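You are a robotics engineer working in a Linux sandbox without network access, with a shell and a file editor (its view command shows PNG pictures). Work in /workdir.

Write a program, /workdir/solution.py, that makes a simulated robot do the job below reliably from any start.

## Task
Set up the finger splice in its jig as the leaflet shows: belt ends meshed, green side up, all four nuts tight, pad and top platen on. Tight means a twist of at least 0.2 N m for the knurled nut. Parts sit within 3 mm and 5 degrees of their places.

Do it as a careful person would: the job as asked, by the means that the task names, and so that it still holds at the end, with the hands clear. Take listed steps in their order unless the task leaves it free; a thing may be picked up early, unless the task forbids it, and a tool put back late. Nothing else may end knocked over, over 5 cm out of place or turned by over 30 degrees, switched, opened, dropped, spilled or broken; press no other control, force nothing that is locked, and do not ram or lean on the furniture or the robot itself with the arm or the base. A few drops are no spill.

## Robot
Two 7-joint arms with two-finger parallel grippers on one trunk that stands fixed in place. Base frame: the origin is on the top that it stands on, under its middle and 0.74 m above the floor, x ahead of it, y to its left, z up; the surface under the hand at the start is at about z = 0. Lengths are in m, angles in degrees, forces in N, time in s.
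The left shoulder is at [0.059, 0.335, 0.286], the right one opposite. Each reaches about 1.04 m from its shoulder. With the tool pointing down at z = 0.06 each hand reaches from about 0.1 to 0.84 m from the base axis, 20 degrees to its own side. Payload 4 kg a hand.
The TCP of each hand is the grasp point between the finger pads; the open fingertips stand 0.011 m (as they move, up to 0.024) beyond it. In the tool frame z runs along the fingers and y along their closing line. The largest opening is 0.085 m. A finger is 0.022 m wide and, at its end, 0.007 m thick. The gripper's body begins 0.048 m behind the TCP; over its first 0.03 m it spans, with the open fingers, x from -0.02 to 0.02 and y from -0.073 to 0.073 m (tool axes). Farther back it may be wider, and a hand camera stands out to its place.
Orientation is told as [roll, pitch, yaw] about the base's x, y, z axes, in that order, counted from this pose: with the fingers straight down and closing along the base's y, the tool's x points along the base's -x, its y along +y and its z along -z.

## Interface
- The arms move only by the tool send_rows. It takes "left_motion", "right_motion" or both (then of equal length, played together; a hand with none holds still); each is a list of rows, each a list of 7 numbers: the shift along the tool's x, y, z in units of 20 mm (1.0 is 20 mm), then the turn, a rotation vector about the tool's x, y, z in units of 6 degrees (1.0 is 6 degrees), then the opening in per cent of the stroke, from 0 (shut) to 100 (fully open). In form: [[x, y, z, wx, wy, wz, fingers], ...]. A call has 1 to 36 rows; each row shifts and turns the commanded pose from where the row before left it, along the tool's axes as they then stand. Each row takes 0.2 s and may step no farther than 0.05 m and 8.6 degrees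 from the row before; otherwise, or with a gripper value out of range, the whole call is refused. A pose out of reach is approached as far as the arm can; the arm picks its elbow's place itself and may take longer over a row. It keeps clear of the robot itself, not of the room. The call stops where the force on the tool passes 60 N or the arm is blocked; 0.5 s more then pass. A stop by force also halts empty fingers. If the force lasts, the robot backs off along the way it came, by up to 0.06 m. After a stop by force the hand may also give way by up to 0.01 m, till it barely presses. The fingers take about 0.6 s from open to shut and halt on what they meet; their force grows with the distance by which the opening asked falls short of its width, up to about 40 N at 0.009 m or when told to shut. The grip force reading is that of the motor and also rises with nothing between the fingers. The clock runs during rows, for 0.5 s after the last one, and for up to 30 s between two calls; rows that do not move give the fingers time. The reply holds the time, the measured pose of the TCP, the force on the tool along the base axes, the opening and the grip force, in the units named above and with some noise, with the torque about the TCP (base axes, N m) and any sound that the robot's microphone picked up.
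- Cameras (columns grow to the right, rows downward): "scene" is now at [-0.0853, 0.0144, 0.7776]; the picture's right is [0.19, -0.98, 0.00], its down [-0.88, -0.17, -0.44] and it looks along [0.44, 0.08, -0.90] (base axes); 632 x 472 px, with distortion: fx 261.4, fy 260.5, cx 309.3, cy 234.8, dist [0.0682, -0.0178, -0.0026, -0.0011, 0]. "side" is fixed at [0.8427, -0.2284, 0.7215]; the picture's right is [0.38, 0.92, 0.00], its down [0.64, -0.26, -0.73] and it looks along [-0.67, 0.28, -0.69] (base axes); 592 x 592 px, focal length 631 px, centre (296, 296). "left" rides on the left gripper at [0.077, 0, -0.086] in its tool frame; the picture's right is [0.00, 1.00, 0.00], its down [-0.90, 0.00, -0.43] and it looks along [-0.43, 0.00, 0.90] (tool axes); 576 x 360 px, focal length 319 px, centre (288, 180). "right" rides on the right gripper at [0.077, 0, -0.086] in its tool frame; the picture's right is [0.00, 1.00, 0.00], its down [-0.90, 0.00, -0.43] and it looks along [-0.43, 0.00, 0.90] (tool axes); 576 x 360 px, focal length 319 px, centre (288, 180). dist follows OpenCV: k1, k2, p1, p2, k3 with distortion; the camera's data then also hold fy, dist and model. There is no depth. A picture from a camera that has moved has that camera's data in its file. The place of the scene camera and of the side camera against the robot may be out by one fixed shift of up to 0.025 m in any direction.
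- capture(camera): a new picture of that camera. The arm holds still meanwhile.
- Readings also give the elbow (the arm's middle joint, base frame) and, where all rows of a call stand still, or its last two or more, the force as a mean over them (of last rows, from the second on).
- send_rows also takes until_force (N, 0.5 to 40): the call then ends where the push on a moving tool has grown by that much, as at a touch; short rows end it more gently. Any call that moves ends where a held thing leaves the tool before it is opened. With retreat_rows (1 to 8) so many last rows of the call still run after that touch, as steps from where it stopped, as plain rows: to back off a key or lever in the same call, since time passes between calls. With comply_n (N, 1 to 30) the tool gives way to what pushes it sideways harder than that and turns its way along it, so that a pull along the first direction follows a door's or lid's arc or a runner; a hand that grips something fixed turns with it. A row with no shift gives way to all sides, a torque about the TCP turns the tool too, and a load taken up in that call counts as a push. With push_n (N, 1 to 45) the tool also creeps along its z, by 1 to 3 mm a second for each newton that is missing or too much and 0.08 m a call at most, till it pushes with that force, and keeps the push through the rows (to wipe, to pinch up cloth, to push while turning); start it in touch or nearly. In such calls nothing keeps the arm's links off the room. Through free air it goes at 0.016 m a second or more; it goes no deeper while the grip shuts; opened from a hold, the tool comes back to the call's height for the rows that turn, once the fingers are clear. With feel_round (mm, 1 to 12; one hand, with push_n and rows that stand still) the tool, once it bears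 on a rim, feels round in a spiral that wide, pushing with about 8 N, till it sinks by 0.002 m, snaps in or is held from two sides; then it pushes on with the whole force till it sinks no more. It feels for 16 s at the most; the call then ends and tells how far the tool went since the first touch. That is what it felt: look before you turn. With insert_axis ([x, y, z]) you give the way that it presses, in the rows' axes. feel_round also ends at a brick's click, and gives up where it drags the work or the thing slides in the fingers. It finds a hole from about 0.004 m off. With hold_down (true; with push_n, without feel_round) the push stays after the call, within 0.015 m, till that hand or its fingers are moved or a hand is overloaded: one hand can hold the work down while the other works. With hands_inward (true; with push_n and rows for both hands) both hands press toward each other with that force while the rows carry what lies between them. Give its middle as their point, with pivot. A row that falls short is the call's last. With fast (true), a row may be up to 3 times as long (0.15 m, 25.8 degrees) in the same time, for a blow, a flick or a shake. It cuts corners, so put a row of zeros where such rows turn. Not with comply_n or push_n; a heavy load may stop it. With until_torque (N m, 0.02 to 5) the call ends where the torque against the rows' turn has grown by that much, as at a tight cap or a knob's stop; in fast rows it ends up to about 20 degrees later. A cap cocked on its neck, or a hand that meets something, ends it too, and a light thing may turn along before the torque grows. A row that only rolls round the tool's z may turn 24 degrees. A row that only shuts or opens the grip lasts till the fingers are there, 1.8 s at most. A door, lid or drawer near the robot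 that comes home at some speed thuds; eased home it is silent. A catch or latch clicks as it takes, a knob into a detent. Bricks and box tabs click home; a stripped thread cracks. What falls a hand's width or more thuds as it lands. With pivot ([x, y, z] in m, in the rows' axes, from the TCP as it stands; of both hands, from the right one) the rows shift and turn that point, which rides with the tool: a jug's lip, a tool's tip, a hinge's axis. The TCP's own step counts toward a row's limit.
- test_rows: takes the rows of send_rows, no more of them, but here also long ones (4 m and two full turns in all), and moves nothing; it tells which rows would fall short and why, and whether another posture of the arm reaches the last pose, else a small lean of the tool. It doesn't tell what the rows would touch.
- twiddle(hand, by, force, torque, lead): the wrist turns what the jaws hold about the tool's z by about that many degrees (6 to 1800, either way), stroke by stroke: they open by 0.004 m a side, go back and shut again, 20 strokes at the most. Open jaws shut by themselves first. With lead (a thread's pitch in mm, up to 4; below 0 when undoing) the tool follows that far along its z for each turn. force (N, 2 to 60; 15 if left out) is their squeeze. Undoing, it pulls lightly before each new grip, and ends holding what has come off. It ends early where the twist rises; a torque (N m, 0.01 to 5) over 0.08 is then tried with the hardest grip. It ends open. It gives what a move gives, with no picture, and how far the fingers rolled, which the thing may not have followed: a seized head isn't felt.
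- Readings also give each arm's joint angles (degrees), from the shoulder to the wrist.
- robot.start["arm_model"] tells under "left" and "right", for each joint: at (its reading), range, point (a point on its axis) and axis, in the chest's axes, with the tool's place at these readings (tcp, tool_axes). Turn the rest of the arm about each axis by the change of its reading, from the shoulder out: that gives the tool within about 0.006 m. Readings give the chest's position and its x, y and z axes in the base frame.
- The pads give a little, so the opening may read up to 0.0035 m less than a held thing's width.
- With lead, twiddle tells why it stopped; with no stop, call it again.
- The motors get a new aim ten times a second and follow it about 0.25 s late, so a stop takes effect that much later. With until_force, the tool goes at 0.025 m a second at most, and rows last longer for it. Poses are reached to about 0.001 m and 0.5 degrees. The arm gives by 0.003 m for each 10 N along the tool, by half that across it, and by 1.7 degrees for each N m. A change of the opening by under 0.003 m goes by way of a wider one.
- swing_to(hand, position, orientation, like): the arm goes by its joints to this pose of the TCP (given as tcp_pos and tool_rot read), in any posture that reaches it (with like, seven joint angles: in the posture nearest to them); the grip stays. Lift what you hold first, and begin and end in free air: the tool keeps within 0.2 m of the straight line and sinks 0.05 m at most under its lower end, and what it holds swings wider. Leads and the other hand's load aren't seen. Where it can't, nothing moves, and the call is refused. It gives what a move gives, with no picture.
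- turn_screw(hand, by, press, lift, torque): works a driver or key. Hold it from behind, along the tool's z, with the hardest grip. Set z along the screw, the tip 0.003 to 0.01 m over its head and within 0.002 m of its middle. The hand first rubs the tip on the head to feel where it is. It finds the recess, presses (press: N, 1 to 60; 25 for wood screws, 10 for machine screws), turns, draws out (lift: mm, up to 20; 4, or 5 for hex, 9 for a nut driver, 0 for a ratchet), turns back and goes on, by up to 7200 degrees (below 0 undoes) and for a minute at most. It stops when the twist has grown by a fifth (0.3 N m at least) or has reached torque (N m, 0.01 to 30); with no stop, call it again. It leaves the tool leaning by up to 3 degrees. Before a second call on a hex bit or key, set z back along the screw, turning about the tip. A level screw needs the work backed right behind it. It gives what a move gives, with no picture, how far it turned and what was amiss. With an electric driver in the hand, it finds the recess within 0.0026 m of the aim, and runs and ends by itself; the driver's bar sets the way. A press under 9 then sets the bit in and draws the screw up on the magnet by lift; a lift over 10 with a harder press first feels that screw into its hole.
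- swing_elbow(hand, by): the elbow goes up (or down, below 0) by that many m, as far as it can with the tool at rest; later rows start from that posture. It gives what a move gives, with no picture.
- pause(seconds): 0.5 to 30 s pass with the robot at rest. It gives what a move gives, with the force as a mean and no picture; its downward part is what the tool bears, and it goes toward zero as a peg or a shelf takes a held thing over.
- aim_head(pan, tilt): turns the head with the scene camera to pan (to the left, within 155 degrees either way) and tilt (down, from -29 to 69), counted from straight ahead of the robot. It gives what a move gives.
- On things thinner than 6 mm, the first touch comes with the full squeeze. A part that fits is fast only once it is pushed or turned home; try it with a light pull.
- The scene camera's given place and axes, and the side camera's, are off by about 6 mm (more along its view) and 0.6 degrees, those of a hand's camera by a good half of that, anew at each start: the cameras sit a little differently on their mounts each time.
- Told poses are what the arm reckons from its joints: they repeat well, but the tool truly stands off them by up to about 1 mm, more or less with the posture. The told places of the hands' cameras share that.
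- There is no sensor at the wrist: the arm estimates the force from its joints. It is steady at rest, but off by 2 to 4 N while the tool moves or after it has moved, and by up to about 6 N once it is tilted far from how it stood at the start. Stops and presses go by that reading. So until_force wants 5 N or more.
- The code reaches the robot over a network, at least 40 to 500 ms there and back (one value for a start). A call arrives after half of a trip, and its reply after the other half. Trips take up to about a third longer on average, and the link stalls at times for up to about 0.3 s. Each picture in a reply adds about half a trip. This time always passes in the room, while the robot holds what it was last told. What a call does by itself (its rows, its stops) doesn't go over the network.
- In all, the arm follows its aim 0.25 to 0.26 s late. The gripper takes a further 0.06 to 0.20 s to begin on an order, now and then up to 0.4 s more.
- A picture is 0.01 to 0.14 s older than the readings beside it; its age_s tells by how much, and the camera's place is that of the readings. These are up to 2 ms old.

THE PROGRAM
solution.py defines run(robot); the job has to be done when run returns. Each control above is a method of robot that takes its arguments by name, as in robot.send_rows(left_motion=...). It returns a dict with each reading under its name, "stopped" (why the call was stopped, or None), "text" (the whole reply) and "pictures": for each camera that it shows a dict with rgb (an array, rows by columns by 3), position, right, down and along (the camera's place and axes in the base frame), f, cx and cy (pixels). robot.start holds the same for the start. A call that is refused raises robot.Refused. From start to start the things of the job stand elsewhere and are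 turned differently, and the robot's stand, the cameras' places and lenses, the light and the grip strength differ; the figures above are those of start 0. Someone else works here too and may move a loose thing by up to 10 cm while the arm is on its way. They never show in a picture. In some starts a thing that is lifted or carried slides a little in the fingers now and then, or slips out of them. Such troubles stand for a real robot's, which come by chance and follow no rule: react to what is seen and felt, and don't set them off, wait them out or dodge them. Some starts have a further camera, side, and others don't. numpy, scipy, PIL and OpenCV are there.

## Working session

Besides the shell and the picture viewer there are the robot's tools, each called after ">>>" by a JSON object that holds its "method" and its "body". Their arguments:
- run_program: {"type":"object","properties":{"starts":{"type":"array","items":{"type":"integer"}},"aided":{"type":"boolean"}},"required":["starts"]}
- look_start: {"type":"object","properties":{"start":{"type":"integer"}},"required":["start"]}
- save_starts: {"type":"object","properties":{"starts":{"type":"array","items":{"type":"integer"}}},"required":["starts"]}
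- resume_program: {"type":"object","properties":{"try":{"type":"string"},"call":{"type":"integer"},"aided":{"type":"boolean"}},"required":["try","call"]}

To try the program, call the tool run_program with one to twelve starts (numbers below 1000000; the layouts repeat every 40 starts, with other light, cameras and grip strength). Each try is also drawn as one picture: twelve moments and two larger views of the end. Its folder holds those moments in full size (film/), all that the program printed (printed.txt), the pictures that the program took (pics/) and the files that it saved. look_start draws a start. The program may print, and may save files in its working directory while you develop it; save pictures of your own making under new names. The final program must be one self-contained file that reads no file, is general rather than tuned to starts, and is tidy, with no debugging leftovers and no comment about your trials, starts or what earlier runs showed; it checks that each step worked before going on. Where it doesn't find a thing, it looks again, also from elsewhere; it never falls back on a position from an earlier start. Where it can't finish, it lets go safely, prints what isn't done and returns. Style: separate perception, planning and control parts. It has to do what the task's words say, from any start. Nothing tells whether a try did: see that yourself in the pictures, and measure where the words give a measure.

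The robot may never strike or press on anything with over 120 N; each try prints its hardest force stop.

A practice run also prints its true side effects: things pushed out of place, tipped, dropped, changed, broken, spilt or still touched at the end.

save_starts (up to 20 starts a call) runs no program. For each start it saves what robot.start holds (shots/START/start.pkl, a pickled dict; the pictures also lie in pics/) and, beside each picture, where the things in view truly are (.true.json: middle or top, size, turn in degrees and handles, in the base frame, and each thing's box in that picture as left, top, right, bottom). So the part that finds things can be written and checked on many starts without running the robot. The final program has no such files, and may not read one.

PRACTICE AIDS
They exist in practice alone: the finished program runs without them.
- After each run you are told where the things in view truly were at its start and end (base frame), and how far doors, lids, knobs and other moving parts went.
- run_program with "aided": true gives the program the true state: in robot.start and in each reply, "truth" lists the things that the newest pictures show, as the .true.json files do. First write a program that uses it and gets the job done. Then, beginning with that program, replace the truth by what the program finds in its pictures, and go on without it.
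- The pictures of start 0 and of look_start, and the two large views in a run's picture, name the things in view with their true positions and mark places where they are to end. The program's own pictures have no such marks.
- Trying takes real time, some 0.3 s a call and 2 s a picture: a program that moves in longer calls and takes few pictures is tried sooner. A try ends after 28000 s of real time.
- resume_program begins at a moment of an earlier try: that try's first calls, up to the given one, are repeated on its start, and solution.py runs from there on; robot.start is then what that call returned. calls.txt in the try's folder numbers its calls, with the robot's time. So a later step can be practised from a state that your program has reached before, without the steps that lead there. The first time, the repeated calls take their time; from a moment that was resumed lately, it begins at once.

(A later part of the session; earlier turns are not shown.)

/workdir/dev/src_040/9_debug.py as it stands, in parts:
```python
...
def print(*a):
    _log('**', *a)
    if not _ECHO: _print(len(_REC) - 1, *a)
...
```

View /tmp/mesh.png

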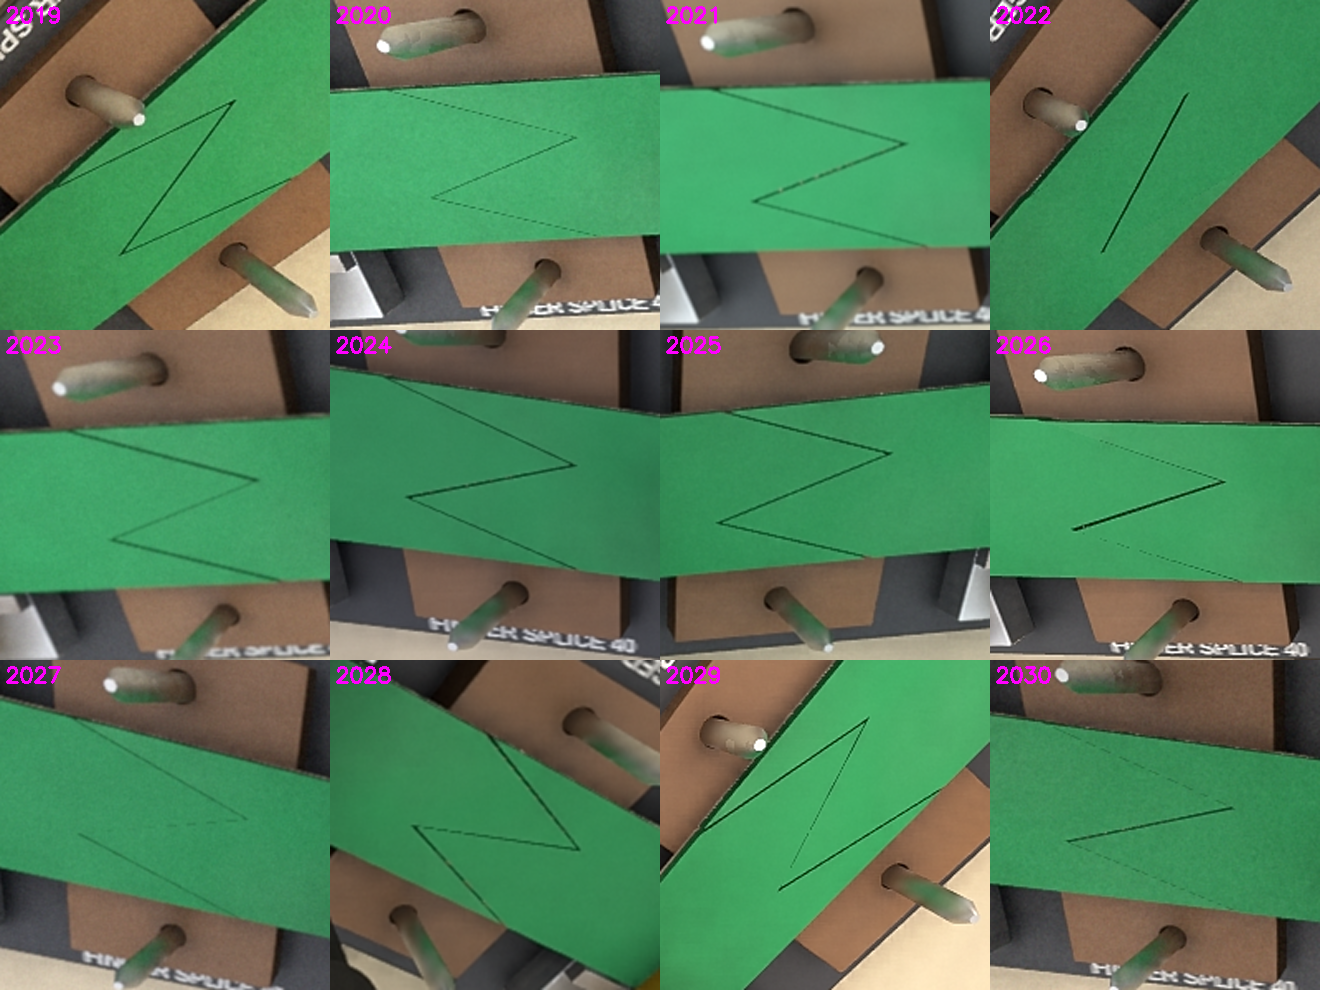

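>>> {"method": "run_program", "body": {"starts": [2031,2032,2033,2034,2035,2036,2037,2038,2039,2040,2041,2042]}}

```text
start 2031: the program ran to its end; ended at 1224 s after 548 calls; force stops 0; side effects: none; picture: runs/042_start2031/film.png
truly, at the start (base frame, m): lower platen middle [0.202, -0.274, 0.005], turned -168.0 degrees; fingered belt end middle [0.218, 0.27, 0.017], turned -90.0 degrees; fingered belt end middle [0.292, 0.27, 0.017], turned -90.0 degrees; clamp bar middle [0.395, 0.326, 0.005], turned -95.0 degrees; clamp bar middle [0.315, -0.243, 0.005], turned 40.0 degrees; silicone pad middle [0.34, -0.33, 0.015], turned -90.0 degrees; top platen middle [0.365, -0.133, 0.019], turned -5.0 degrees; knurled nut middle [0.167, 0.156, 0.008], turned 0.0 degrees; knurled nut middle [0.479, 0.303, 0.008], turned 64.0 degrees; knurled nut middle [0.057, -0.467, 0.008], turned -14.0 degrees; knurled nut middle [0.185, -0.16, 0.008], turned 41.0 degrees; leaflet middle [0.532, -0.132, 0.133], turned -95.0 degrees
truly, at the end (base frame, m): lower platen middle [0.27, -0.02, 0.015], turned -90.0 degrees; fingered belt end middle [0.27, -0.08, 0.022], turned 90.0 degrees; fingered belt end middle [0.27, 0.041, 0.022], turned -90.0 degrees; clamp bar middle [0.27, -0.098, 0.03], turned -90.0 degrees; clamp bar middle [0.271, 0.058, 0.03], turned 90.0 degrees; silicone pad middle [0.27, -0.02, 0.027], turned -90.0 degrees; top platen middle [0.27, -0.02, 0.049], turned -90.0 degrees; knurled nut middle [0.235, -0.098, 0.043], turned 106.0 degrees; knurled nut middle [0.305, 0.058, 0.043], turned 102.0 degrees; knurled nut middle [0.305, -0.098, 0.043], turned 143.0 degrees; knurled nut middle [0.235, 0.058, 0.043], turned -175.0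 degrees
The splice is set up.

start 2032: the program ran to its end; ended at 1273 s after 585 calls; force stops 0; side effects: none; picture: runs/042_start2032/film.png
truly, at the start (base frame, m): lower platen middle [0.2, -0.211, 0.005], turned -70.0 degrees; fingered belt end middle [0.268, 0.22, 0.017], turned -90.0 degrees; fingered belt end middle [0.342, 0.22, 0.017], turned -90.0 degrees; clamp bar middle [0.419, 0.134, 0.005], turned 138.0 degrees; clamp bar middle [0.211, -0.428, 0.005], turned 173.0 degrees; silicone pad middle [0.39, -0.38, 0.015], turned -90.0 degrees; top platen middle [0.322, -0.278, 0.019], turned 92.0 degrees; knurled nut middle [0.417, 0.03, 0.008], turned -80.0 degrees; knurled nut middle [0.206, 0.417, 0.008], turned 74.0 degrees; knurled nut middle [0.421, -0.301, 0.008], turned -86.0 degrees; knurled nut middle [0.421, -0.022, 0.008], turned 167.0 degrees; leaflet middle [0.604, 0.042, 0.133], turned -90.0 degrees
truly, at the end (base frame, m): lower platen middle [0.32, -0.07, 0.015], turned -90.0 degrees; fingered belt end middle [0.32, -0.13, 0.022], turned 90.0 degrees; fingered belt end middle [0.32, -0.009, 0.022], turned -90.0 degrees; clamp bar middle [0.321, 0.008, 0.03], turned 90.0 degrees; clamp bar middle [0.32, -0.148, 0.03], turned -90.0 degrees; silicone pad middle [0.32, -0.07, 0.027], turned -90.0 degrees; top platen middle [0.32, -0.07, 0.049], turned 89.0 degrees; knurled nut middle [0.355, 0.008, 0.043], turned 34.0 degrees; knurled nut middle [0.355, -0.148, 0.043], turned 130.0 degrees; knurled nut middle [0.285, -0.148, 0.043], turned 84.0 degrees; knurled nut middle [0.285, 0.008, 0.043], turned -92.0 degrees
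Trying again: the lower platen is not between the fingers.
Trying again: the lower platen slipped out of the left hand.
Trying again: the lower platen slipped out of the left hand.
Trying again: the pad slipped out of the right hand.
The splice is set up.

start 2033: the program ran to its end; ended at 24 s after 14 calls; force stops 0; side effects: none; picture: runs/042_start2033/film.png
truly, at the start (base frame, m): lower platen middle [0.487, 0.204, 0.005], turned -5.0 degrees; fingered belt end middle [0.87, 0.082, 0.017], turned 180.0 degrees; fingered belt end middle [0.87, 0.008, 0.017], turned 180.0 degrees; clamp bar middle [0.635, -0.11, 0.005], turned -15.0 degrees; clamp bar middle [0.148, -0.076, 0.005], turned 88.0 degrees; silicone pad middle [0.27, -0.04, 0.015], turned 180.0 degrees; top platen middle [0.294, 0.083, 0.019], turned 55.0 degrees; knurled nut middle [0.753, -0.113, 0.008], turned -20.0 degrees; knurled nut middle [0.621, 0.192, 0.008], turned 18.0 degrees; knurled nut middle [0.38, 0.19, 0.008], turned -59.0 degrees; knurled nut middle [0.277, 0.222, 0.008], turned -125.0 degrees; leaflet middle [0.506, -0.29, 0.133], turned -178.0 degrees
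truly, at the end (base frame, m): lower platen middle [0.487, 0.204, 0.005], turned -5.0 degrees; fingered belt end middle [0.87, 0.082, 0.017], turned 180.0 degrees; fingered belt end middle [0.87, 0.008, 0.017], turned 180.0 degrees; clamp bar middle [0.635, -0.11, 0.005], turned -15.0 degrees; clamp bar middle [0.148, -0.076, 0.005], turned 88.0 degrees; silicone pad middle [0.27, -0.04, 0.015], turned 180.0 degrees; top platen middle [0.294, 0.083, 0.019], turned 55.0 degrees; knurled nut middle [0.753, -0.113, 0.008], turned -20.0 degrees; knurled nut middle [0.621, 0.192, 0.008], turned 18.0 degrees; knurled nut middle [0.38, 0.19, 0.008], turned -59.0 degrees; knurled nut middle [0.277, 0.222, 0.008], turned -125.0 degrees
Stopped, as the jig was not found. Not done: lower platen not in place, belt end not in place, belt end not in place, clamp bar not in place, clamp bar not in place, nut not in place, nut not in place, nut not in place, nut not in place, pad not in place, top platen not in place.

start 2034: the program ran to its end; ended at 1290 s after 528 calls; force stops 0; side effects: none; picture: runs/042_start2034/film.png
truly, at the start (base frame, m): lower platen middle [0.528, -0.542, 0.005], turned -169.0 degrees; fingered belt end middle [0.268, 0.17, 0.017], turned -90.0 degrees; fingered belt end middle [0.342, 0.17, 0.017], turned -90.0 degrees; clamp bar middle [0.311, 0.351, 0.005], turned -104.0 degrees; clamp bar middle [0.275, -0.36, 0.005], turned 99.0 degrees; silicone pad middle [0.39, -0.43, 0.015], turned -90.0 degrees; top platen middle [0.223, -0.465, 0.019], turned -70.0 degrees; knurled nut middle [0.444, -0.082, 0.008], turned 145.0 degrees; knurled nut middle [0.162, 0.156, 0.008], turned 85.0 degrees; knurled nut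 middle [0.351, -0.519, 0.008], turned 28.0 degrees; knurled nut middle [0.43, -0.221, 0.008], turned 132.0 degrees; leaflet middle [0.612, -0.214, 0.133], turned -90.0 degrees
truly, at the end (base frame, m): lower platen middle [0.32, -0.12, 0.015], turned -90.0 degrees; fingered belt end middle [0.32, -0.059, 0.022], turned -90.0 degrees; fingered belt end middle [0.32, -0.18, 0.022], turned 90.0 degrees; clamp bar middle [0.32, -0.042, 0.03], turned -90.0 degrees; clamp bar middle [0.32, -0.198, 0.03], turned 90.0 degrees; silicone pad middle [0.32, -0.12, 0.027], turned -90.0 degrees; top platen middle [0.32, -0.12, 0.049], turned 90.0 degrees; knurled nut middle [0.355, -0.042, 0.043], turned -95.0 degrees; knurled nut middle [0.355, -0.198, 0.043], turned 148.0 degrees; knurled nut middle [0.285, -0.198, 0.043], turned -105.0 degrees; knurled nut middle [0.285, -0.042, 0.043], turned -123.0 degrees
The splice is set up.

start 2035: the program ran to its end; ended at 1167 s after 463 calls; force stops 0; side effects: none; picture: runs/042_start2035/film.png
truly, at the start (base frame, m): lower platen middle [0.437, -0.017, 0.005], turned 126.0 degrees; fingered belt end middle [0.268, 0.32, 0.017], turned -90.0 degrees; fingered belt end middle [0.342, 0.32, 0.017], turned -90.0 degrees; clamp bar middle [0.418, 0.465, 0.005], turned -172.0 degrees; clamp bar middle [0.319, -0.472, 0.005], turned -96.0 degrees; silicone pad middle [0.39, -0.28, 0.015], turned -90.0 degrees; top platen middle [0.281, -0.194, 0.019], turned -38.0 degrees; knurled nut middle [0.139, 0.143, 0.008], turned -142.0 degrees; knurled nut middle [0.324, 0.46, 0.008], turned 65.0 degrees; knurled nut middle [0.077, -0.166, 0.008], turned -175.0 degrees; knurled nut middle [0.239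, -0.037, 0.008], turned -144.0 degrees; leaflet middle [0.608, 0.035, 0.133], turned -90.0 degrees
truly, at the end (base frame, m): lower platen middle [0.32, 0.03, 0.015], turned -90.0 degrees; fingered belt end middle [0.32, -0.03, 0.022], turned 90.0 degrees; fingered belt end middle [0.32, 0.091, 0.022], turned -90.0 degrees; clamp bar middle [0.32, -0.049, 0.03], turned 90.0 degrees; clamp bar middle [0.32, 0.108, 0.03], turned -90.0 degrees; silicone pad middle [0.32, 0.03, 0.027], turned -90.0 degrees; top platen middle [0.32, 0.03, 0.049], turned 90.0 degrees; knurled nut middle [0.355, -0.048, 0.043], turned -45.0 degrees; knurled nut middle [0.355, 0.108, 0.043], turned 101.0 degrees; knurled nut middle [0.285, -0.048, 0.043], turned -52.0 degrees; knurled nut middle [0.285, 0.108, 0.043], turned -32.0 degrees
The splice is set up.

start 2036: the program ran to its end; ended at 1611 s after 712 calls; force stops 0; side effects: none; picture: runs/042_start2036/film.png
truly, at the start (base frame, m): lower platen middle [0.154, 0.023, 0.005], turned -85.0 degrees; fingered belt end middle [0.268, 0.42, 0.017], turned -90.0 degrees; fingered belt end middle [0.342, 0.42, 0.017], turned -90.0 degrees; clamp bar middle [0.195, 0.561, 0.005], turned 124.0 degrees; clamp bar middle [0.206, -0.136, 0.005], turned -34.0 degrees; silicone pad middle [0.39, -0.18, 0.015], turned -90.0 degrees; top platen middle [0.185, -0.335, 0.019], turned 68.0 degrees; knurled nut middle [0.195, 0.22, 0.008], turned 153.0 degrees; knurled nut middle [0.205, 0.428, 0.008], turned -19.0 degrees; knurled nut middle [0.445, -0.248, 0.008], turned -83.0 degrees; knurled nut middle [0.128, -0.207, 0.008], turned -121.0 degrees; leaflet middle [0.566, 0.106, 0.133], turned -82.0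 degrees
truly, at the end (base frame, m): lower platen middle [0.32, 0.13, 0.015], turned -90.0 degrees; fingered belt end middle [0.32, 0.071, 0.022], turned 90.0 degrees; fingered belt end middle [0.32, 0.191, 0.022], turned -90.0 degrees; clamp bar middle [0.32, 0.051, 0.03], turned 90.0 degrees; clamp bar middle [0.32, 0.208, 0.03], turned 90.0 degrees; silicone pad middle [0.32, 0.13, 0.027], turned -90.0 degrees; top platen middle [0.32, 0.13, 0.049], turned -90.0 degrees; knurled nut middle [0.355, 0.208, 0.043], turned -93.0 degrees; knurled nut middle [0.355, 0.052, 0.043], turned 168.0 degrees; knurled nut middle [0.285, 0.208, 0.043], turned 129.0 degrees; knurled nut middle [0.285, 0.052, 0.043], turned 16.0 degrees
Trying again: the belt end slipped out of the left hand.
Trying again: there is no way to carry the belt end to its place.
Trying again: the nut slipped out of the left hand.
Trying again: the pad slipped out of the left hand.
The splice is set up.

start 2037: the program ran to its end; ended at 1158 s after 572 calls; force stops 0; side effects: none; picture: runs/042_start2037/film.png
truly, at the start (base frame, m): lower platen middle [0.362, 0.056, 0.005], turned 85.0 degrees; fingered belt end middle [0.87, 0.082, 0.017], turned 180.0 degrees; fingered belt end middle [0.87, 0.008, 0.017], turned 180.0 degrees; clamp bar middle [0.541, 0.183, 0.005], turned 38.0 degrees; clamp bar middle [0.369, 0.181, 0.005], turned -167.0 degrees; silicone pad middle [0.27, -0.04, 0.015], turned 180.0 degrees; top platen middle [0.549, -0.107, 0.019], turned 103.0 degrees; knurled nut middle [1.012, 0.115, 0.008], turned -113.0 degrees; knurled nut middle [0.657, -0.097, 0.008], turned 116.0 degrees; knurled nut middle [0.333, -0.086, 0.008], turned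 115.0 degrees; knurled nut middle [0.12, -0.017, 0.008], turned 56.0 degrees; leaflet middle [0.598, -0.303, 0.133], turned -179.0 degrees
truly, at the end (base frame, m): lower platen middle [0.58, 0.03, 0.015], turned 0.0 degrees; fingered belt end middle [0.641, 0.029, 0.022], turned -180.0 degrees; fingered belt end middle [0.52, 0.029, 0.022], turned 0.0 degrees; clamp bar middle [0.502, 0.029, 0.03], turned 0.0 degrees; clamp bar middle [0.658, 0.03, 0.03], turned -180.0 degrees; silicone pad middle [0.581, 0.03, 0.027], turned 180.0 degrees; top platen middle [0.58, 0.03, 0.049], turned 180.0 degrees; knurled nut middle [0.502, -0.005, 0.043], turned -136.0 degrees; knurled nut middle [0.502, 0.065, 0.043], turned -63.0 degrees; knurled nut middle [0.658, 0.065, 0.043], turned -57.0 degrees; knurled nut middle [0.658, -0.005, 0.043], turned 116.0 degrees
Trying again: the left arm did not get where it was sent.
Trying again: the pad slipped out of the right hand.
The splice is set up.

start 2038: the program ran to its end; ended at 1091 s after 472 calls; force stops 0; side effects: none; picture: runs/042_start2038/film.png
truly, at the start (base frame, m): lower platen middle [0.373, -0.389, 0.005], turned -145.0 degrees; fingered belt end middle [0.268, 0.32, 0.017], turned -90.0 degrees; fingered belt end middle [0.342, 0.32, 0.017], turned -90.0 degrees; clamp bar middle [0.4, 0.17, 0.005], turned -10.0 degrees; clamp bar middle [0.457, -0.19, 0.005], turned -126.0 degrees; silicone pad middle [0.389, -0.283, 0.015], turned -91.0 degrees; top platen middle [0.474, 0.09, 0.019], turned -7.0 degrees; knurled nut middle [0.201, 0.423, 0.008], turned 144.0 degrees; knurled nut middle [0.577, 0.223, 0.008], turned -73.0 degrees; knurled nut middle [0.136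, 0.015, 0.008], turned 148.0 degrees; knurled nut middle [0.31, -0.232, 0.008], turned -27.0 degrees; leaflet middle [0.638, -0.039, 0.133], turned -94.0 degrees
truly, at the end (base frame, m): lower platen middle [0.321, 0.03, 0.015], turned -90.0 degrees; fingered belt end middle [0.32, 0.091, 0.022], turned -90.0 degrees; fingered belt end middle [0.32, -0.029, 0.022], turned 90.0 degrees; clamp bar middle [0.321, 0.107, 0.03], turned -91.0 degrees; clamp bar middle [0.32, -0.049, 0.03], turned -91.0 degrees; silicone pad middle [0.32, 0.03, 0.027], turned -90.0 degrees; top platen middle [0.32, 0.03, 0.049], turned -89.0 degrees; knurled nut middle [0.355, -0.048, 0.043], turned -75.0 degrees; knurled nut middle [0.285, -0.048, 0.043], turned -90.0 degrees; knurled nut middle [0.285, 0.108, 0.043], turned -60.0 degrees; knurled nut middle [0.355, 0.108, 0.043], turned 131.0 degrees
Trying again: the fingers met something on their way to the clamp bar.
The splice is set up.

start 2039: the program ran to its end; ended at 1069 s after 481 calls; force stops 0; side effects: none; picture: runs/042_start2039/film.png
truly, at the start (base frame, m): lower platen middle [0.189, 0.056, 0.005], turned -90.0 degrees; fingered belt end middle [0.268, 0.32, 0.017], turned -90.0 degrees; fingered belt end middle [0.342, 0.32, 0.017], turned -90.0 degrees; clamp bar middle [0.19, 0.414, 0.005], turned 73.0 degrees; clamp bar middle [0.425, -0.175, 0.005], turned -157.0 degrees; silicone pad middle [0.39, -0.28, 0.015], turned -90.0 degrees; top platen middle [0.246, -0.429, 0.019], turned -30.0 degrees; knurled nut middle [0.421, 0.288, 0.008], turned -78.0 degrees; knurled nut middle [0.325, 0.475, 0.008], turned -28.0 degrees; knurled nut middle [0.225, -0.076, 0.008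], turned 0.0 degrees; knurled nut middle [0.232, -0.257, 0.008], turned 76.0 degrees; leaflet middle [0.598, 0.062, 0.133], turned -91.0 degrees
truly, at the end (base frame, m): lower platen middle [0.32, 0.03, 0.015], turned -90.0 degrees; fingered belt end middle [0.32, -0.03, 0.022], turned 90.0 degrees; fingered belt end middle [0.32, 0.091, 0.022], turned -90.0 degrees; clamp bar middle [0.321, -0.048, 0.03], turned -90.0 degrees; clamp bar middle [0.32, 0.108, 0.03], turned -90.0 degrees; silicone pad middle [0.32, 0.03, 0.027], turned -90.0 degrees; top platen middle [0.32, 0.03, 0.049], turned 90.0 degrees; knurled nut middle [0.355, 0.108, 0.043], turned -47.0 degrees; knurled nut middle [0.285, -0.048, 0.043], turned 13.0 degrees; knurled nut middle [0.285, 0.108, 0.043], turned 166.0 degrees; knurled nut middle [0.355, -0.048, 0.043], turned -142.0 degrees
Trying again: the nut is not between the fingers.
The splice is set up.

start 2040: the program ran to its end; ended at 1082 s after 481 calls; force stops 0; side effects: none; picture: runs/042_start2040/film.png
truly, at the start (base frame, m): lower platen middle [0.129, 0.029, 0.005], turned 143.0 degrees; fingered belt end middle [0.218, 0.27, 0.017], turned -90.0 degrees; fingered belt end middle [0.292, 0.27, 0.017], turned -90.0 degrees; clamp bar middle [0.428, 0.304, 0.005], turned 67.0 degrees; clamp bar middle [0.123, -0.117, 0.005], turned 59.0 degrees; silicone pad middle [0.34, -0.33, 0.015], turned -90.0 degrees; top platen middle [0.384, -0.166, 0.019], turned 1.0 degrees; knurled nut middle [0.335, 0.396, 0.008], turned -53.0 degrees; knurled nut middle [0.388, 0.18, 0.008], turned 118.0 degrees; knurled nut middle [0.412, -0.066, 0.008], turned -42.0 degrees; knurled nut middle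 [0.352, -0.251, 0.008], turned 149.0 degrees; leaflet middle [0.557, -0.091, 0.133], turned -93.0 degrees; green belting coil middle [0.585, 0.5, 0.02], turned -60.0 degrees
truly, at the end (base frame, m): lower platen middle [0.27, -0.02, 0.015], turned 90.0 degrees; fingered belt end middle [0.27, -0.081, 0.022], turned 90.0 degrees; fingered belt end middle [0.27, 0.041, 0.022], turned -90.0 degrees; clamp bar middle [0.269, 0.058, 0.03], turned 90.0 degrees; clamp bar middle [0.27, -0.098, 0.03], turned 90.0 degrees; silicone pad middle [0.27, -0.02, 0.027], turned -90.0 degrees; top platen middle [0.27, -0.02, 0.049], turned -90.0 degrees; knurled nut middle [0.305, -0.098, 0.043], turned -17.0 degrees; knurled nut middle [0.235, 0.058, 0.043], turned -153.0 degrees; knurled nut middle [0.305, 0.058, 0.043], turned 172.0 degrees; knurled nut middle [0.235, -0.098, 0.043], turned -103.0 degrees
Trying again: the clamp bar is not between the fingers.
The splice is set up.

start 2041: the program ran to its end; ended at 1246 s after 455 calls; force stops 0; side effects: none; picture: runs/042_start2041/film.png
truly, at the start (base frame, m): lower platen middle [0.181, -0.332, 0.005], turned -27.0 degrees; fingered belt end middle [0.268, 0.22, 0.017], turned -90.0 degrees; fingered belt end middle [0.342, 0.22, 0.017], turned -90.0 degrees; clamp bar middle [0.46, -0.006, 0.005], turned -53.0 degrees; clamp bar middle [0.353, -0.468, 0.005], turned 111.0 degrees; silicone pad middle [0.392, -0.384, 0.015], turned -88.0 degrees; top platen middle [0.439, -0.258, 0.019], turned -133.0 degrees; knurled nut middle [0.178, 0.131, 0.008], turned 140.0 degrees; knurled nut middle [0.464, 0.087, 0.008], turned 44.0 degrees; knurled nut middle [0.226, -0.109, 0.008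], turned -50.0 degrees; knurled nut middle [0.28, -0.27, 0.008], turned 97.0 degrees; leaflet middle [0.636, -0.11, 0.133], turned -96.0 degrees
truly, at the end (base frame, m): lower platen middle [0.32, -0.07, 0.015], turned 90.0 degrees; fingered belt end middle [0.32, -0.129, 0.022], turned 90.0 degrees; fingered belt end middle [0.32, -0.009, 0.022], turned -90.0 degrees; clamp bar middle [0.321, 0.008, 0.03], turned -90.0 degrees; clamp bar middle [0.32, -0.147, 0.03], turned 90.0 degrees; silicone pad middle [0.32, -0.07, 0.027], turned -90.0 degrees; top platen middle [0.32, -0.07, 0.049], turned -89.0 degrees; knurled nut middle [0.355, 0.008, 0.043], turned -143.0 degrees; knurled nut middle [0.285, 0.008, 0.043], turned -165.0 degrees; knurled nut middle [0.285, -0.148, 0.043], turned 44.0 degrees; knurled nut middle [0.355, -0.148, 0.043], turned -164.0 degrees
The splice is set up.

start 2042: the program ran to its end; ended at 1165 s after 495 calls; force stops 0; side effects: none; picture: runs/042_start2042/film.png
truly, at the start (base frame, m): lower platen middle [0.182, -0.175, 0.005], turned 160.0 degrees; fingered belt end middle [0.268, 0.32, 0.017], turned -90.0 degrees; fingered belt end middle [0.342, 0.32, 0.017], turned -90.0 degrees; clamp bar middle [0.167, 0.422, 0.005], turned 6.0 degrees; clamp bar middle [0.242, -0.435, 0.005], turned 20.0 degrees; silicone pad middle [0.39, -0.28, 0.015], turned -90.0 degrees; top platen middle [0.457, 0.006, 0.019], turned 89.0 degrees; knurled nut middle [0.477, 0.072, 0.008], turned 118.0 degrees; knurled nut middle [0.452, 0.234, 0.008], turned 101.0 degrees; knurled nut middle [0.416, -0.343, 0.008], turned -116.0 degrees; knurled nut middle [0.265, -0.201, 0.008], turned 24.0 degrees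; leaflet middle [0.635, 0.04, 0.133], turned -94.0 degrees
truly, at the end (base frame, m): lower platen middle [0.32, 0.03, 0.015], turned -90.0 degrees; fingered belt end middle [0.32, -0.029, 0.022], turned 90.0 degrees; fingered belt end middle [0.32, 0.091, 0.022], turned -90.0 degrees; clamp bar middle [0.319, -0.047, 0.03], turned 90.0 degrees; clamp bar middle [0.32, 0.108, 0.03], turned 89.0 degrees; silicone pad middle [0.32, 0.03, 0.027], turned -90.0 degrees; top platen middle [0.32, 0.03, 0.049], turned 90.0 degrees; knurled nut middle [0.285, -0.048, 0.043], turned 130.0 degrees; knurled nut middle [0.355, 0.108, 0.043], turned -177.0 degrees; knurled nut middle [0.355, -0.048, 0.043], turned -66.0 degrees; knurled nut middle [0.285, 0.108, 0.043], turned 159.0 degrees
Trying again: the clamp bar is not between the fingers.
The splice is set up.
```

```bash
cd /workdir/runs/042_start2033; cat calls.txt; ls pics; python3 - <<'P'
import glob,cv2,numpy as np
fs=sorted(glob.glob('pics/*scene.png')); ims=[cv2.imread(f) for f in fs]
while len(ims)%3: ims.append(ims[0]*0)
cv2.imwrite('/tmp/a.png',np.vstack([np.hstack(ims[i:i+3]) for i in range(0,len(ims),3)])); print(fs,ims[0].shape)
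P
sed -n 1,330p /workdir/dev/src/3_perception.py
```

```text
1 1.2 s send_rows
2 2.4 s send_rows
3 4.0 s swing_elbow
4 4.1 s test_rows
5 8.1 s send_rows
6 8.2 s test_rows
7 15.6 s send_rows
8 15.7 s capture
9 18.3 s aim_head
10 18.4 s capture
11 21.3 s aim_head
12 21.4 s capture
13 24.3 s aim_head
14 24.4 s capture
000_left.json
000_left.png
000_right.json
000_right.png
000_scene.json
000_scene.png
000_side.json
000_side.png
010_scene.json
010_scene.png
012_scene.json
012_scene.png
014_scene.json
014_scene.png
016_scene.json
016_scene.png
['pics/000_scene.png', 'pics/010_scene.png', 'pics/012_scene.png', 'pics/014_scene.png', 'pics/016_scene.png'] (472, 632, 3)
# ======================================================================================================
# Perception
# ======================================================================================================

def log_colours(rgb):
    """Per pixel: log of red over green, of blue over green, and of green."""
    logs = np.log(cv2.GaussianBlur(rgb.astype(np.float32), (0, 0), 0.7) + 2)
    return np.dstack([logs[..., 0] - logs[..., 1], logs[..., 2] - logs[..., 1], logs[..., 1]])


def bench_tint(rgb):
    """The camera's white balance: the commonest warm colour that is bright but not burnt out, the bench top's."""
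    colours = log_colours(rgb)[::2, ::2].reshape(-1, 3)
    bright = colours[:, 2] > np.percentile(colours[:, 2], 80) - 0.5
    red, blue = colours[bright & (colours[:, 1] + colours[:, 2] < np.log(228)), :2].T
    ticks = np.arange(-0.8, 0.8, 0.02)
    counts = np.histogram2d(red, blue, (ticks, ticks), weights=0.1 + ramp(red - blue, 0, 0.2))[0]
    peak = ticks[np.array(np.unravel_index(cv2.GaussianBlur(counts, (0, 0), 1).argmax(), counts.shape))] + 0.01
    near = (abs(red - peak[0]) < 0.05) & (abs(blue - peak[1]) < 0.05)
    return np.median([red[near], blue[near]], 1)


# How well a pixel fits each colour, from its log colours less those of the bench.
COLOURS = {
    'bench': lambda r, b, l: ramp(abs(r), .12, .08) * ramp(abs(b), .10, .06) * ramp(l, -1, -.8),
    'green': lambda r, b, l: ramp(r, -.45, -.7) * ramp(l, -1.8, -1.4),
    'red': lambda r, b, l: ramp(r, .45, .62) * ramp(b, -.5, -.3),
    'yellow': lambda r, b, l: ramp(b + 1.2 * np.maximum(r, 0), -.2, -.36) * ramp(r, -.25, -.1),
    'brown': lambda r, b, l: (ramp(r, .09, .15) * ramp(r, .55, .42) * ramp(abs(r + b - .07), .17, .11)
                              * ramp(l, -.2, -.35)),
    'wood': lambda r, b, l: ramp(r, .08, .14) * ramp(r, .6, .5) * ramp(abs(r + b + .17), .22, .14),
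    'metal': lambda r, b, l: ramp(b, .08, .13) * ramp(l, -.7, -.45) * ramp(r, -.3, -.2),
    'paper': lambda r, b, l: ramp(b, .03, .07) * ramp(l, -.5, -.3) * ramp(r, -.25, -.15),
    'dark': lambda r, b, l: ramp(l, -.55, -.8) * ramp(b, 0, .08) * ramp(r, -.35, -.25),
}


def told_camera(picture):
    axes = np.column_stack([picture['right'], picture['down'], picture['along']])
    return pose(picture['position'], Rotation.from_matrix(axes).as_matrix())


class View:
    """A picture with its camera's pose; cover is what is known to be in the way."""

    def __init__(self, picture, camera, tint=None, cover=None):
        self.picture = picture
        self.rgb = np.asarray(picture['rgb'])
        self.tint = bench_tint(self.rgb) if tint is None else tint
        self.camera, self.eye = camera, camera[:3, 3]
        self.cover = cover or Boxes()
        self.maps = {}

    @cached_property
    def colours(self):
        colours = log_colours(self.rgb) - np.append(self.tint, 0).astype(np.float32)
        colours[..., 1] += 0.1 * ramp(cv2.blur(self.rgb[..., 2], (3, 3)).astype(np.float32), 247, 253)    # burnt out
        bench = (abs(colours[..., :2]) < 0.04).all(2) & (colours[..., 2] > 4)
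        colours[..., 2] -= np.percentile(colours[..., 2][bench], 60) if bench.sum() > 200 else 5.3
        return colours

    def colour(self, name):
        if name not in self.maps:
            self.maps[name] = COLOURS[name](*self.colours.transpose(2, 0, 1)).astype(np.float32)
        return self.maps[name]

    @cached_property
    def greenness(self):
        """The excess of green light, in which a belt's outline shows apart from its shadow and its underside."""
        return 255 * (self.rgb / 255) ** 2.2 @ (-0.8, 1.6, -0.8)

    @property
    def aim(self):
        """The spot of the bench that the camera points at."""
        ahead = self.camera[:3, 2]
        return (self.eye - ahead * self.eye[2] / min(ahead[2], -0.5)) * (1, 1, 0)

    def project(self, points):
        """Array coordinates (column, row) of points; far outside for those that are not ahead."""
        p = self.picture
        local = (points - self.eye) @ self.camera[:3, :3]
        x, y = np.moveaxis(local[..., :2] / np.maximum(local[..., 2:], 1e-3), -1, 0)
        r2 = x * x + y * y
        ahead = (local[..., 2] > 0.01) & (r2 < 3.5)
        if p.get('dist') is not None:
            k1, k2, p1, p2, k3 = p['dist']
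            radial = 1 + r2 * (k1 + r2 * (k2 + r2 * k3))
            x, y = (x * radial + 2 * p1 * x * y + p2 * (r2 + 2 * x * x),
                    y * radial + p1 * (r2 + 2 * y * y) + 2 * p2 * x * y)
        pixels = np.stack([x * p['f'] + p['cx'], y * p.get('fy', p['f']) + p['cy']], -1) - 0.5
        return np.where(ahead[..., None], pixels, -1e4)

    def inside(self, pixels, border=2):
        return ((pixels > border) & (pixels < np.array(self.rgb.shape[1::-1]) - 1 - border)).all(-1)

    def shows(self, points, cover=None):
        """For each point, whether it is in the picture with nothing known before it."""
        hiding = self.cover + cover if cover else self.cover
        return self.inside(self.project(points)) & ~hiding.hide(self.eye, points)

    def sample(self, name, points):
        pixels = np.rint(self.project(points)).astype(int)
        inside = self.inside(pixels, 0)
        return self.colour(name)[pixels[..., 1] * inside, pixels[..., 0] * inside] * inside

    def at_height(self, points, z):
        """Where the lines of sight through points meet the level plane at z."""
        return self.eye + (points - self.eye) * (self.eye[2] - z) / (self.eye[2] - points[..., 2:])

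    def pixel_size(self, point):
        return norm(point - self.eye) / self.picture['f']


class TopView:
    """A view laid out as a map of the level plane at height z; what shows the cover counts as not seen."""

    def __init__(self, view, centre, half, z, step, cover=None):
        self.view, self.step = view, step
        ticks = np.arange(-half, half, step)
        x, y = np.meshgrid(centre[0] + ticks, centre[1] + ticks)
        self.points = np.dstack([x, y, np.full_like(x, z)])
        self.pixels = view.project(self.points).astype(np.float32)
        sparse = view.at_height(self.points[::2, ::2], 0)
        seen = view.shows(sparse.reshape(-1, 3), cover).reshape(sparse.shape[:2])
        self.seen = np.kron(seen, np.ones((2, 2)))[:len(x), :len(x)].astype(np.float32)

    def colour(self, name):
        return cv2.remap(self.view.colour(name), self.pixels, None, cv2.INTER_LINEAR) * self.seen

    def stencil(self, polygons, yaw, radius, grow=0.0):
        """Polygons, turned and grown, as a filter kernel."""
        half = int(radius / self.step) + 1
        fine = np.zeros((3 * (2 * half + 1),) * 2, np.uint8)
        scale = 3 * turn(UP * yaw)[:2, :2].T / self.step
        for polygon in polygons:
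            corners = np.rint(polygon @ scale + 3 * half + 1).astype(np.int32)
            cv2.fillPoly(fine, [corners], 255)
            if grow:
                cv2.polylines(fine, [corners], True, 255, max(1, round(6 * grow / self.step)))
        return cv2.resize(fine, (2 * half + 1,) * 2, interpolation=cv2.INTER_AREA).astype(np.float32) / 255

    def contrast(self, layer, polygons, yaw, radius, window=np.s_[:, :]):
        """At each place, by how much the layer is stronger under a shape than round it. Also gives that ring."""
        body, inner, outer = (self.stencil(polygons, yaw, radius, grow * MM) for grow in (0, 3, 10))
        return self.mean_under(layer, body, window) - self.mean_under(layer, outer - inner, window), outer - inner

    def mean_under(self, layer, kernel, window=np.s_[:, :]):
        """The layer's mean under the kernel at each place; what is not seen counts as nothing in part."""
        total, seen = (cv2.filter2D(image[window], -1, kernel, borderType=cv2.BORDER_CONSTANT)
                       for image in (layer, self.seen))
        return total / np.maximum(seen, 0.75 * kernel.sum())


def best_place(top, score_at, yaws, window=np.s_[:, :]):
    """Score, point and yaw of the best match, where score_at(yaw) is a map over the window."""
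    best = (-1.0, None, 0.0)
    for yaw in yaws:
        scores = score_at(yaw)
        index = np.unravel_index(scores.argmax(), scores.shape)
        if scores[index] > best[0]:
            best = (float(scores[index]), top.points[window][index], yaw)
    return best


def find_jig(view, centre, half):
    """Rough pose of the empty jig: a dark plate with two bright beds, bench all round. None if not seen."""
    def search(centre, half, step, yaws):
        top = TopView(view, centre, half + 0.18, 15 * MM, step)
        layers = [top.colour(name) for name in ('dark', 'metal', 'bench')]

        def score_at(yaw):
            plate = top.stencil([rectangle(300, 110)], yaw, 0.18)
            beds = top.stencil([rectangle(52, 90) + (78 * MM * s, 0) for s in SIGNS], yaw, 0.18)
            around = top.stencil([rectangle(300, 110)], yaw, 0.18, 15 * MM) - plate
            return np.prod([top.mean_under(*pair) for pair in zip(layers, (plate - beds, beds, around))], 0)
        return best_place(top, score_at, yaws)

    score, point, yaw = search(centre, half, 5 * MM, np.arange(0, 180, 5) * DEG)
    score, point, yaw = search(point, 10 * MM, 1.5 * MM, yaw + np.arange(-4, 5) * DEG)
    return level_pose(*point[:2], 0, yaw) if score > 0.25 else None


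def find_leaflet(view, jig):
    """Pose of the leaflet, which faces one long side of the jig. None if not seen."""
    def border(margin):
        k = np.linspace(0, 1, 12)
        low, high, side = margin, 0.297 - margin, 0.21 - margin
        up, across = low + (high - low) * k, side * (2 * k - 1)
        edges = ((up, 0 * k + side), (up, 0 * k - side), (0 * k + low, across), (0 * k + high, across))
        return apply(SHEET, np.vstack([np.column_stack([x, y, 0 * k]) for x, y in edges]))

    def best(frames, margin):
        frames = np.array(frames)
        inner, outer = (view.sample('paper', border(m) @ frames[:, :3, :3].transpose(0, 2, 1)
                                    + frames[:, None, :3, 3]).mean(1) for m in (margin, -margin))
        return (inner - outer).max(), frames[(inner - outer).argmax()]

    places = itertools.product(np.arange(.08, .42, .015), np.arange(-.3, .31, .02), np.arange(-35, 36, 5) * DEG)
    places = [level_pose(x, y, 0, yaw) for x, y, yaw in places]
    score, found = max((best(jig @ level_pose(0, 0, 0, s * np.pi / 2) @ places, 14 * MM) for s in SIGNS),
                       key=lambda result: result[0])
    steps = np.arange(-5, 6)
    nudges = [level_pose(4 * MM * x, 4 * MM * y, 0, yaw * DEG) for x, y, yaw in itertools.product(*[steps] * 3)]
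    score, found = best(found @ nudges, 6 * MM)
    return found if score > 0.3 else None


def has_knob(view, frame):
    knob = apply(frame, np.column_stack([circle(6 * MM, 8), np.full(8, 33 * MM)]))
    return view.sample('dark', knob).mean() > 0.5


def find_parts(view, centre, half, cover, kinds=KINDS, floor=None):
    """Rough poses of the loose parts that lie around centre, matched by colour and outline.

    Parts are taken to lie on the bench or on their stands, with bench around them, unless floor gives
    another height to look at.
    """
    step = np.clip(view.pixel_size(np.append(centre[:2], 0)) * 1.5, 1.5 * MM, 2.5 * MM)
    top = TopView(view, centre, half, (floor or 0) + 10 * MM, step, cover)
    bench = np.minimum(top.colour('bench') + top.colour('wood'), 1)
    layers = {colour: top.colour(colour) for colour in {kind.colour for kind in kinds}}
    found = []
    for kind in kinds:
        layer = layers[kind.colour]
        area = cv2.contourArea((kind.outline / step).astype(np.float32))
        radius = norm(kind.outline, axis=1).max() + 12 * MM
        pad = int(radius / step) + 2
        blobs = cv2.connectedComponentsWithStats((layer > 0.5).astype(np.uint8))[2][1:]
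        for left, upper, width, height, size in blobs:
            if not 0.35 * area < size < 3 * area + (60 * MM / step) ** 2:
                continue
            window = np.s_[max(0, upper - pad):upper + height + pad, max(0, left - pad):left + width + pad]

            def score_at(yaw):
                score, ring = top.contrast(layer, [kind.outline], yaw, radius, window)
                return score if floor else score * ramp(top.mean_under(bench, ring, window), 0.1, 0.35)

            while (layer[window] > 0.5).sum() > 0.35 * area:
                yaws = np.arange(0, 360 / kind.symmetry, 6) * DEG if kind.symmetry else [0.0]
                score, point, yaw = best_place(top, score_at, yaws, window)
                if score < 0.58 - 1.4 * view.pixel_size(point) / np.ptp(kind.outline[:, 0]):
                    break
                if kind.symmetry:
                    score, point, yaw = best_place(top, score_at, yaw + np.arange(-4, 5, 2) * DEG, window)
                foot = floor or kind.stand
                x, y, _ = view.at_height(point, foot + kind.middle[2])
                frame = level_pose(x, y, foot, yaw)
                local = apply(inverse(level_pose(*point, yaw)), top.points[window])[..., :2]
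                layer[window][(abs(local) < abs(kind.outline).max(0) + 4 * MM).all(-1)] = 0
                if kind is not TOP_PLATEN or has_knob(view, frame):
                    found.append(Part(kind, frame, 4 * view.pixel_size(point)))
    return found


def find_patches(view, kind, cover):
    """Rough places for a flat part that may lie any way: the large patches of its colour."""
    top = TopView(view, view.aim, 0.22, 20 * MM, 2.5 * MM, cover)
    mask = (top.colour(kind.colour) > 0.5).astype(np.uint8)
    count, labels = cv2.connectedComponents(cv2.morphologyEx(mask, cv2.MORPH_OPEN, np.ones((2, 2))))
    patches = sorted((top.points[labels == k] for k in range(1, count)), key=len, reverse=True)
    area = cv2.contourArea((kind.outline / top.step).astype(np.float32))
    return [Part(kind, pose(patch.mean(0)), 3 * MM) for patch in patches[:3] if 0.1 * area < len(patch) < 2 * area]


def tumbled_poses(view, part, cover):
    """The poses, tilted in any way, in which a flat part's silhouette best matches the picture near its place."""
    kind, middle = part.kind, part.middle
    radius = 1.3 * norm(kind.outline, axis=1).max() + 12 * MM
    top = TopView(view, middle, 1.3 * radius, middle[2], 3 * MM, cover)
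    layer = top.colour(kind.colour)

    def match(angles):
        frame = pose(middle, Rotation.from_euler('xyz', angles, degrees=True).as_matrix()) @ pose(-kind.middle)
        faces = [(view.at_height(apply(frame, face), middle[2]) - middle)[:, :2] for face in kind.faces]
        if apply(inverse(frame), view.eye)[2] < 0:
            return 0.0, angles, frame
        score, point, _ = best_place(top, lambda yaw: top.contrast(layer, faces, yaw, radius)[0], [0.0])
        return score, angles, shifted(frame, point - middle)

    def best(all_angles, count):
        return sorted(map(match, all_angles), key=lambda result: -result[0])[:count]

    turns = itertools.product((0, 30, -30, 55, -55, 85, -85), (0, 30, -30), range(0, 360 // kind.symmetry, 12))
    nudges = np.array(list(itertools.product((0, 10, -10), (0, 12, -12), (0, 4, -4))))
    results = [best(angles + nudges, 1)[0] for _, angles, _ in best(turns, 12)]
    least = max(0.4, 0.8 * max(score for score, _, _ in results))
    return [frame for score, _, frame in results if score > least]


def bare_bench(view, points, cover):
    """For each point, whether the view shows bare bench there."""
    return view.shows(points, cover) & (view.sample('bench', points) > 0.5)


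def edge_points(outline, z_of, spacing):
    """Rows of point, outward direction and tangent along a closed outline.

    z_of(middle, outward) gives an edge's height, or None to leave it out.
    """
    rows = []
    for start, end in zip(outline, np.roll(outline, -1, 0)):
        length = norm(end - start)
        along = (end - start) / length
        outward = np.array([along[1], -along[0]])
        z = z_of((start + end) / 2, outward)
        margin = min(2.5 * MM / length, 0.5)
        if z is not None:
            rows += [(*(start + (end - start) * k), z, *outward, 0, *along, 0)
                     for k in np.linspace(margin, 1 - margin, max(1, int(length / spacing)))]
    return np.reshape(rows, (-1, 9))


def flat_edges(kind, eye):
    """A flat part's outline, and the rims of its holes where they face the eye."""
    facing = np.sign(eye[2] - kind.middle[2])
    near, far = (kind.height, kind.waist) if facing > 0 else (kind.waist, kind.height)
    rows = edge_points(kind.outline, lambda *_: near, 3 * MM)
    front = ((eye - rows[:, :3]) * rows[:, 3:6]).sum(1) > 0
    rows[:, 5] = np.where(front, -facing, facing)
    if kind.sides_alike:
        rows[front, 2] = far
    if abs(eye[2]) > 0.4 * norm(eye[:2]):
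        rims = [edge_points(circle(kind.bore / 2, 20)[::-1] + (x, 0), lambda *_: near, 1) for x in kind.holes]
        rows = np.vstack([rows, *rims])
    return rows[~KNOB.grown(2 * MM).hide(eye, rows[:, :3])] if kind is TOP_PLATEN else rows


def nut_edges(eye):
    """A nut's outline, and the rim of its bore where that faces the eye."""
```

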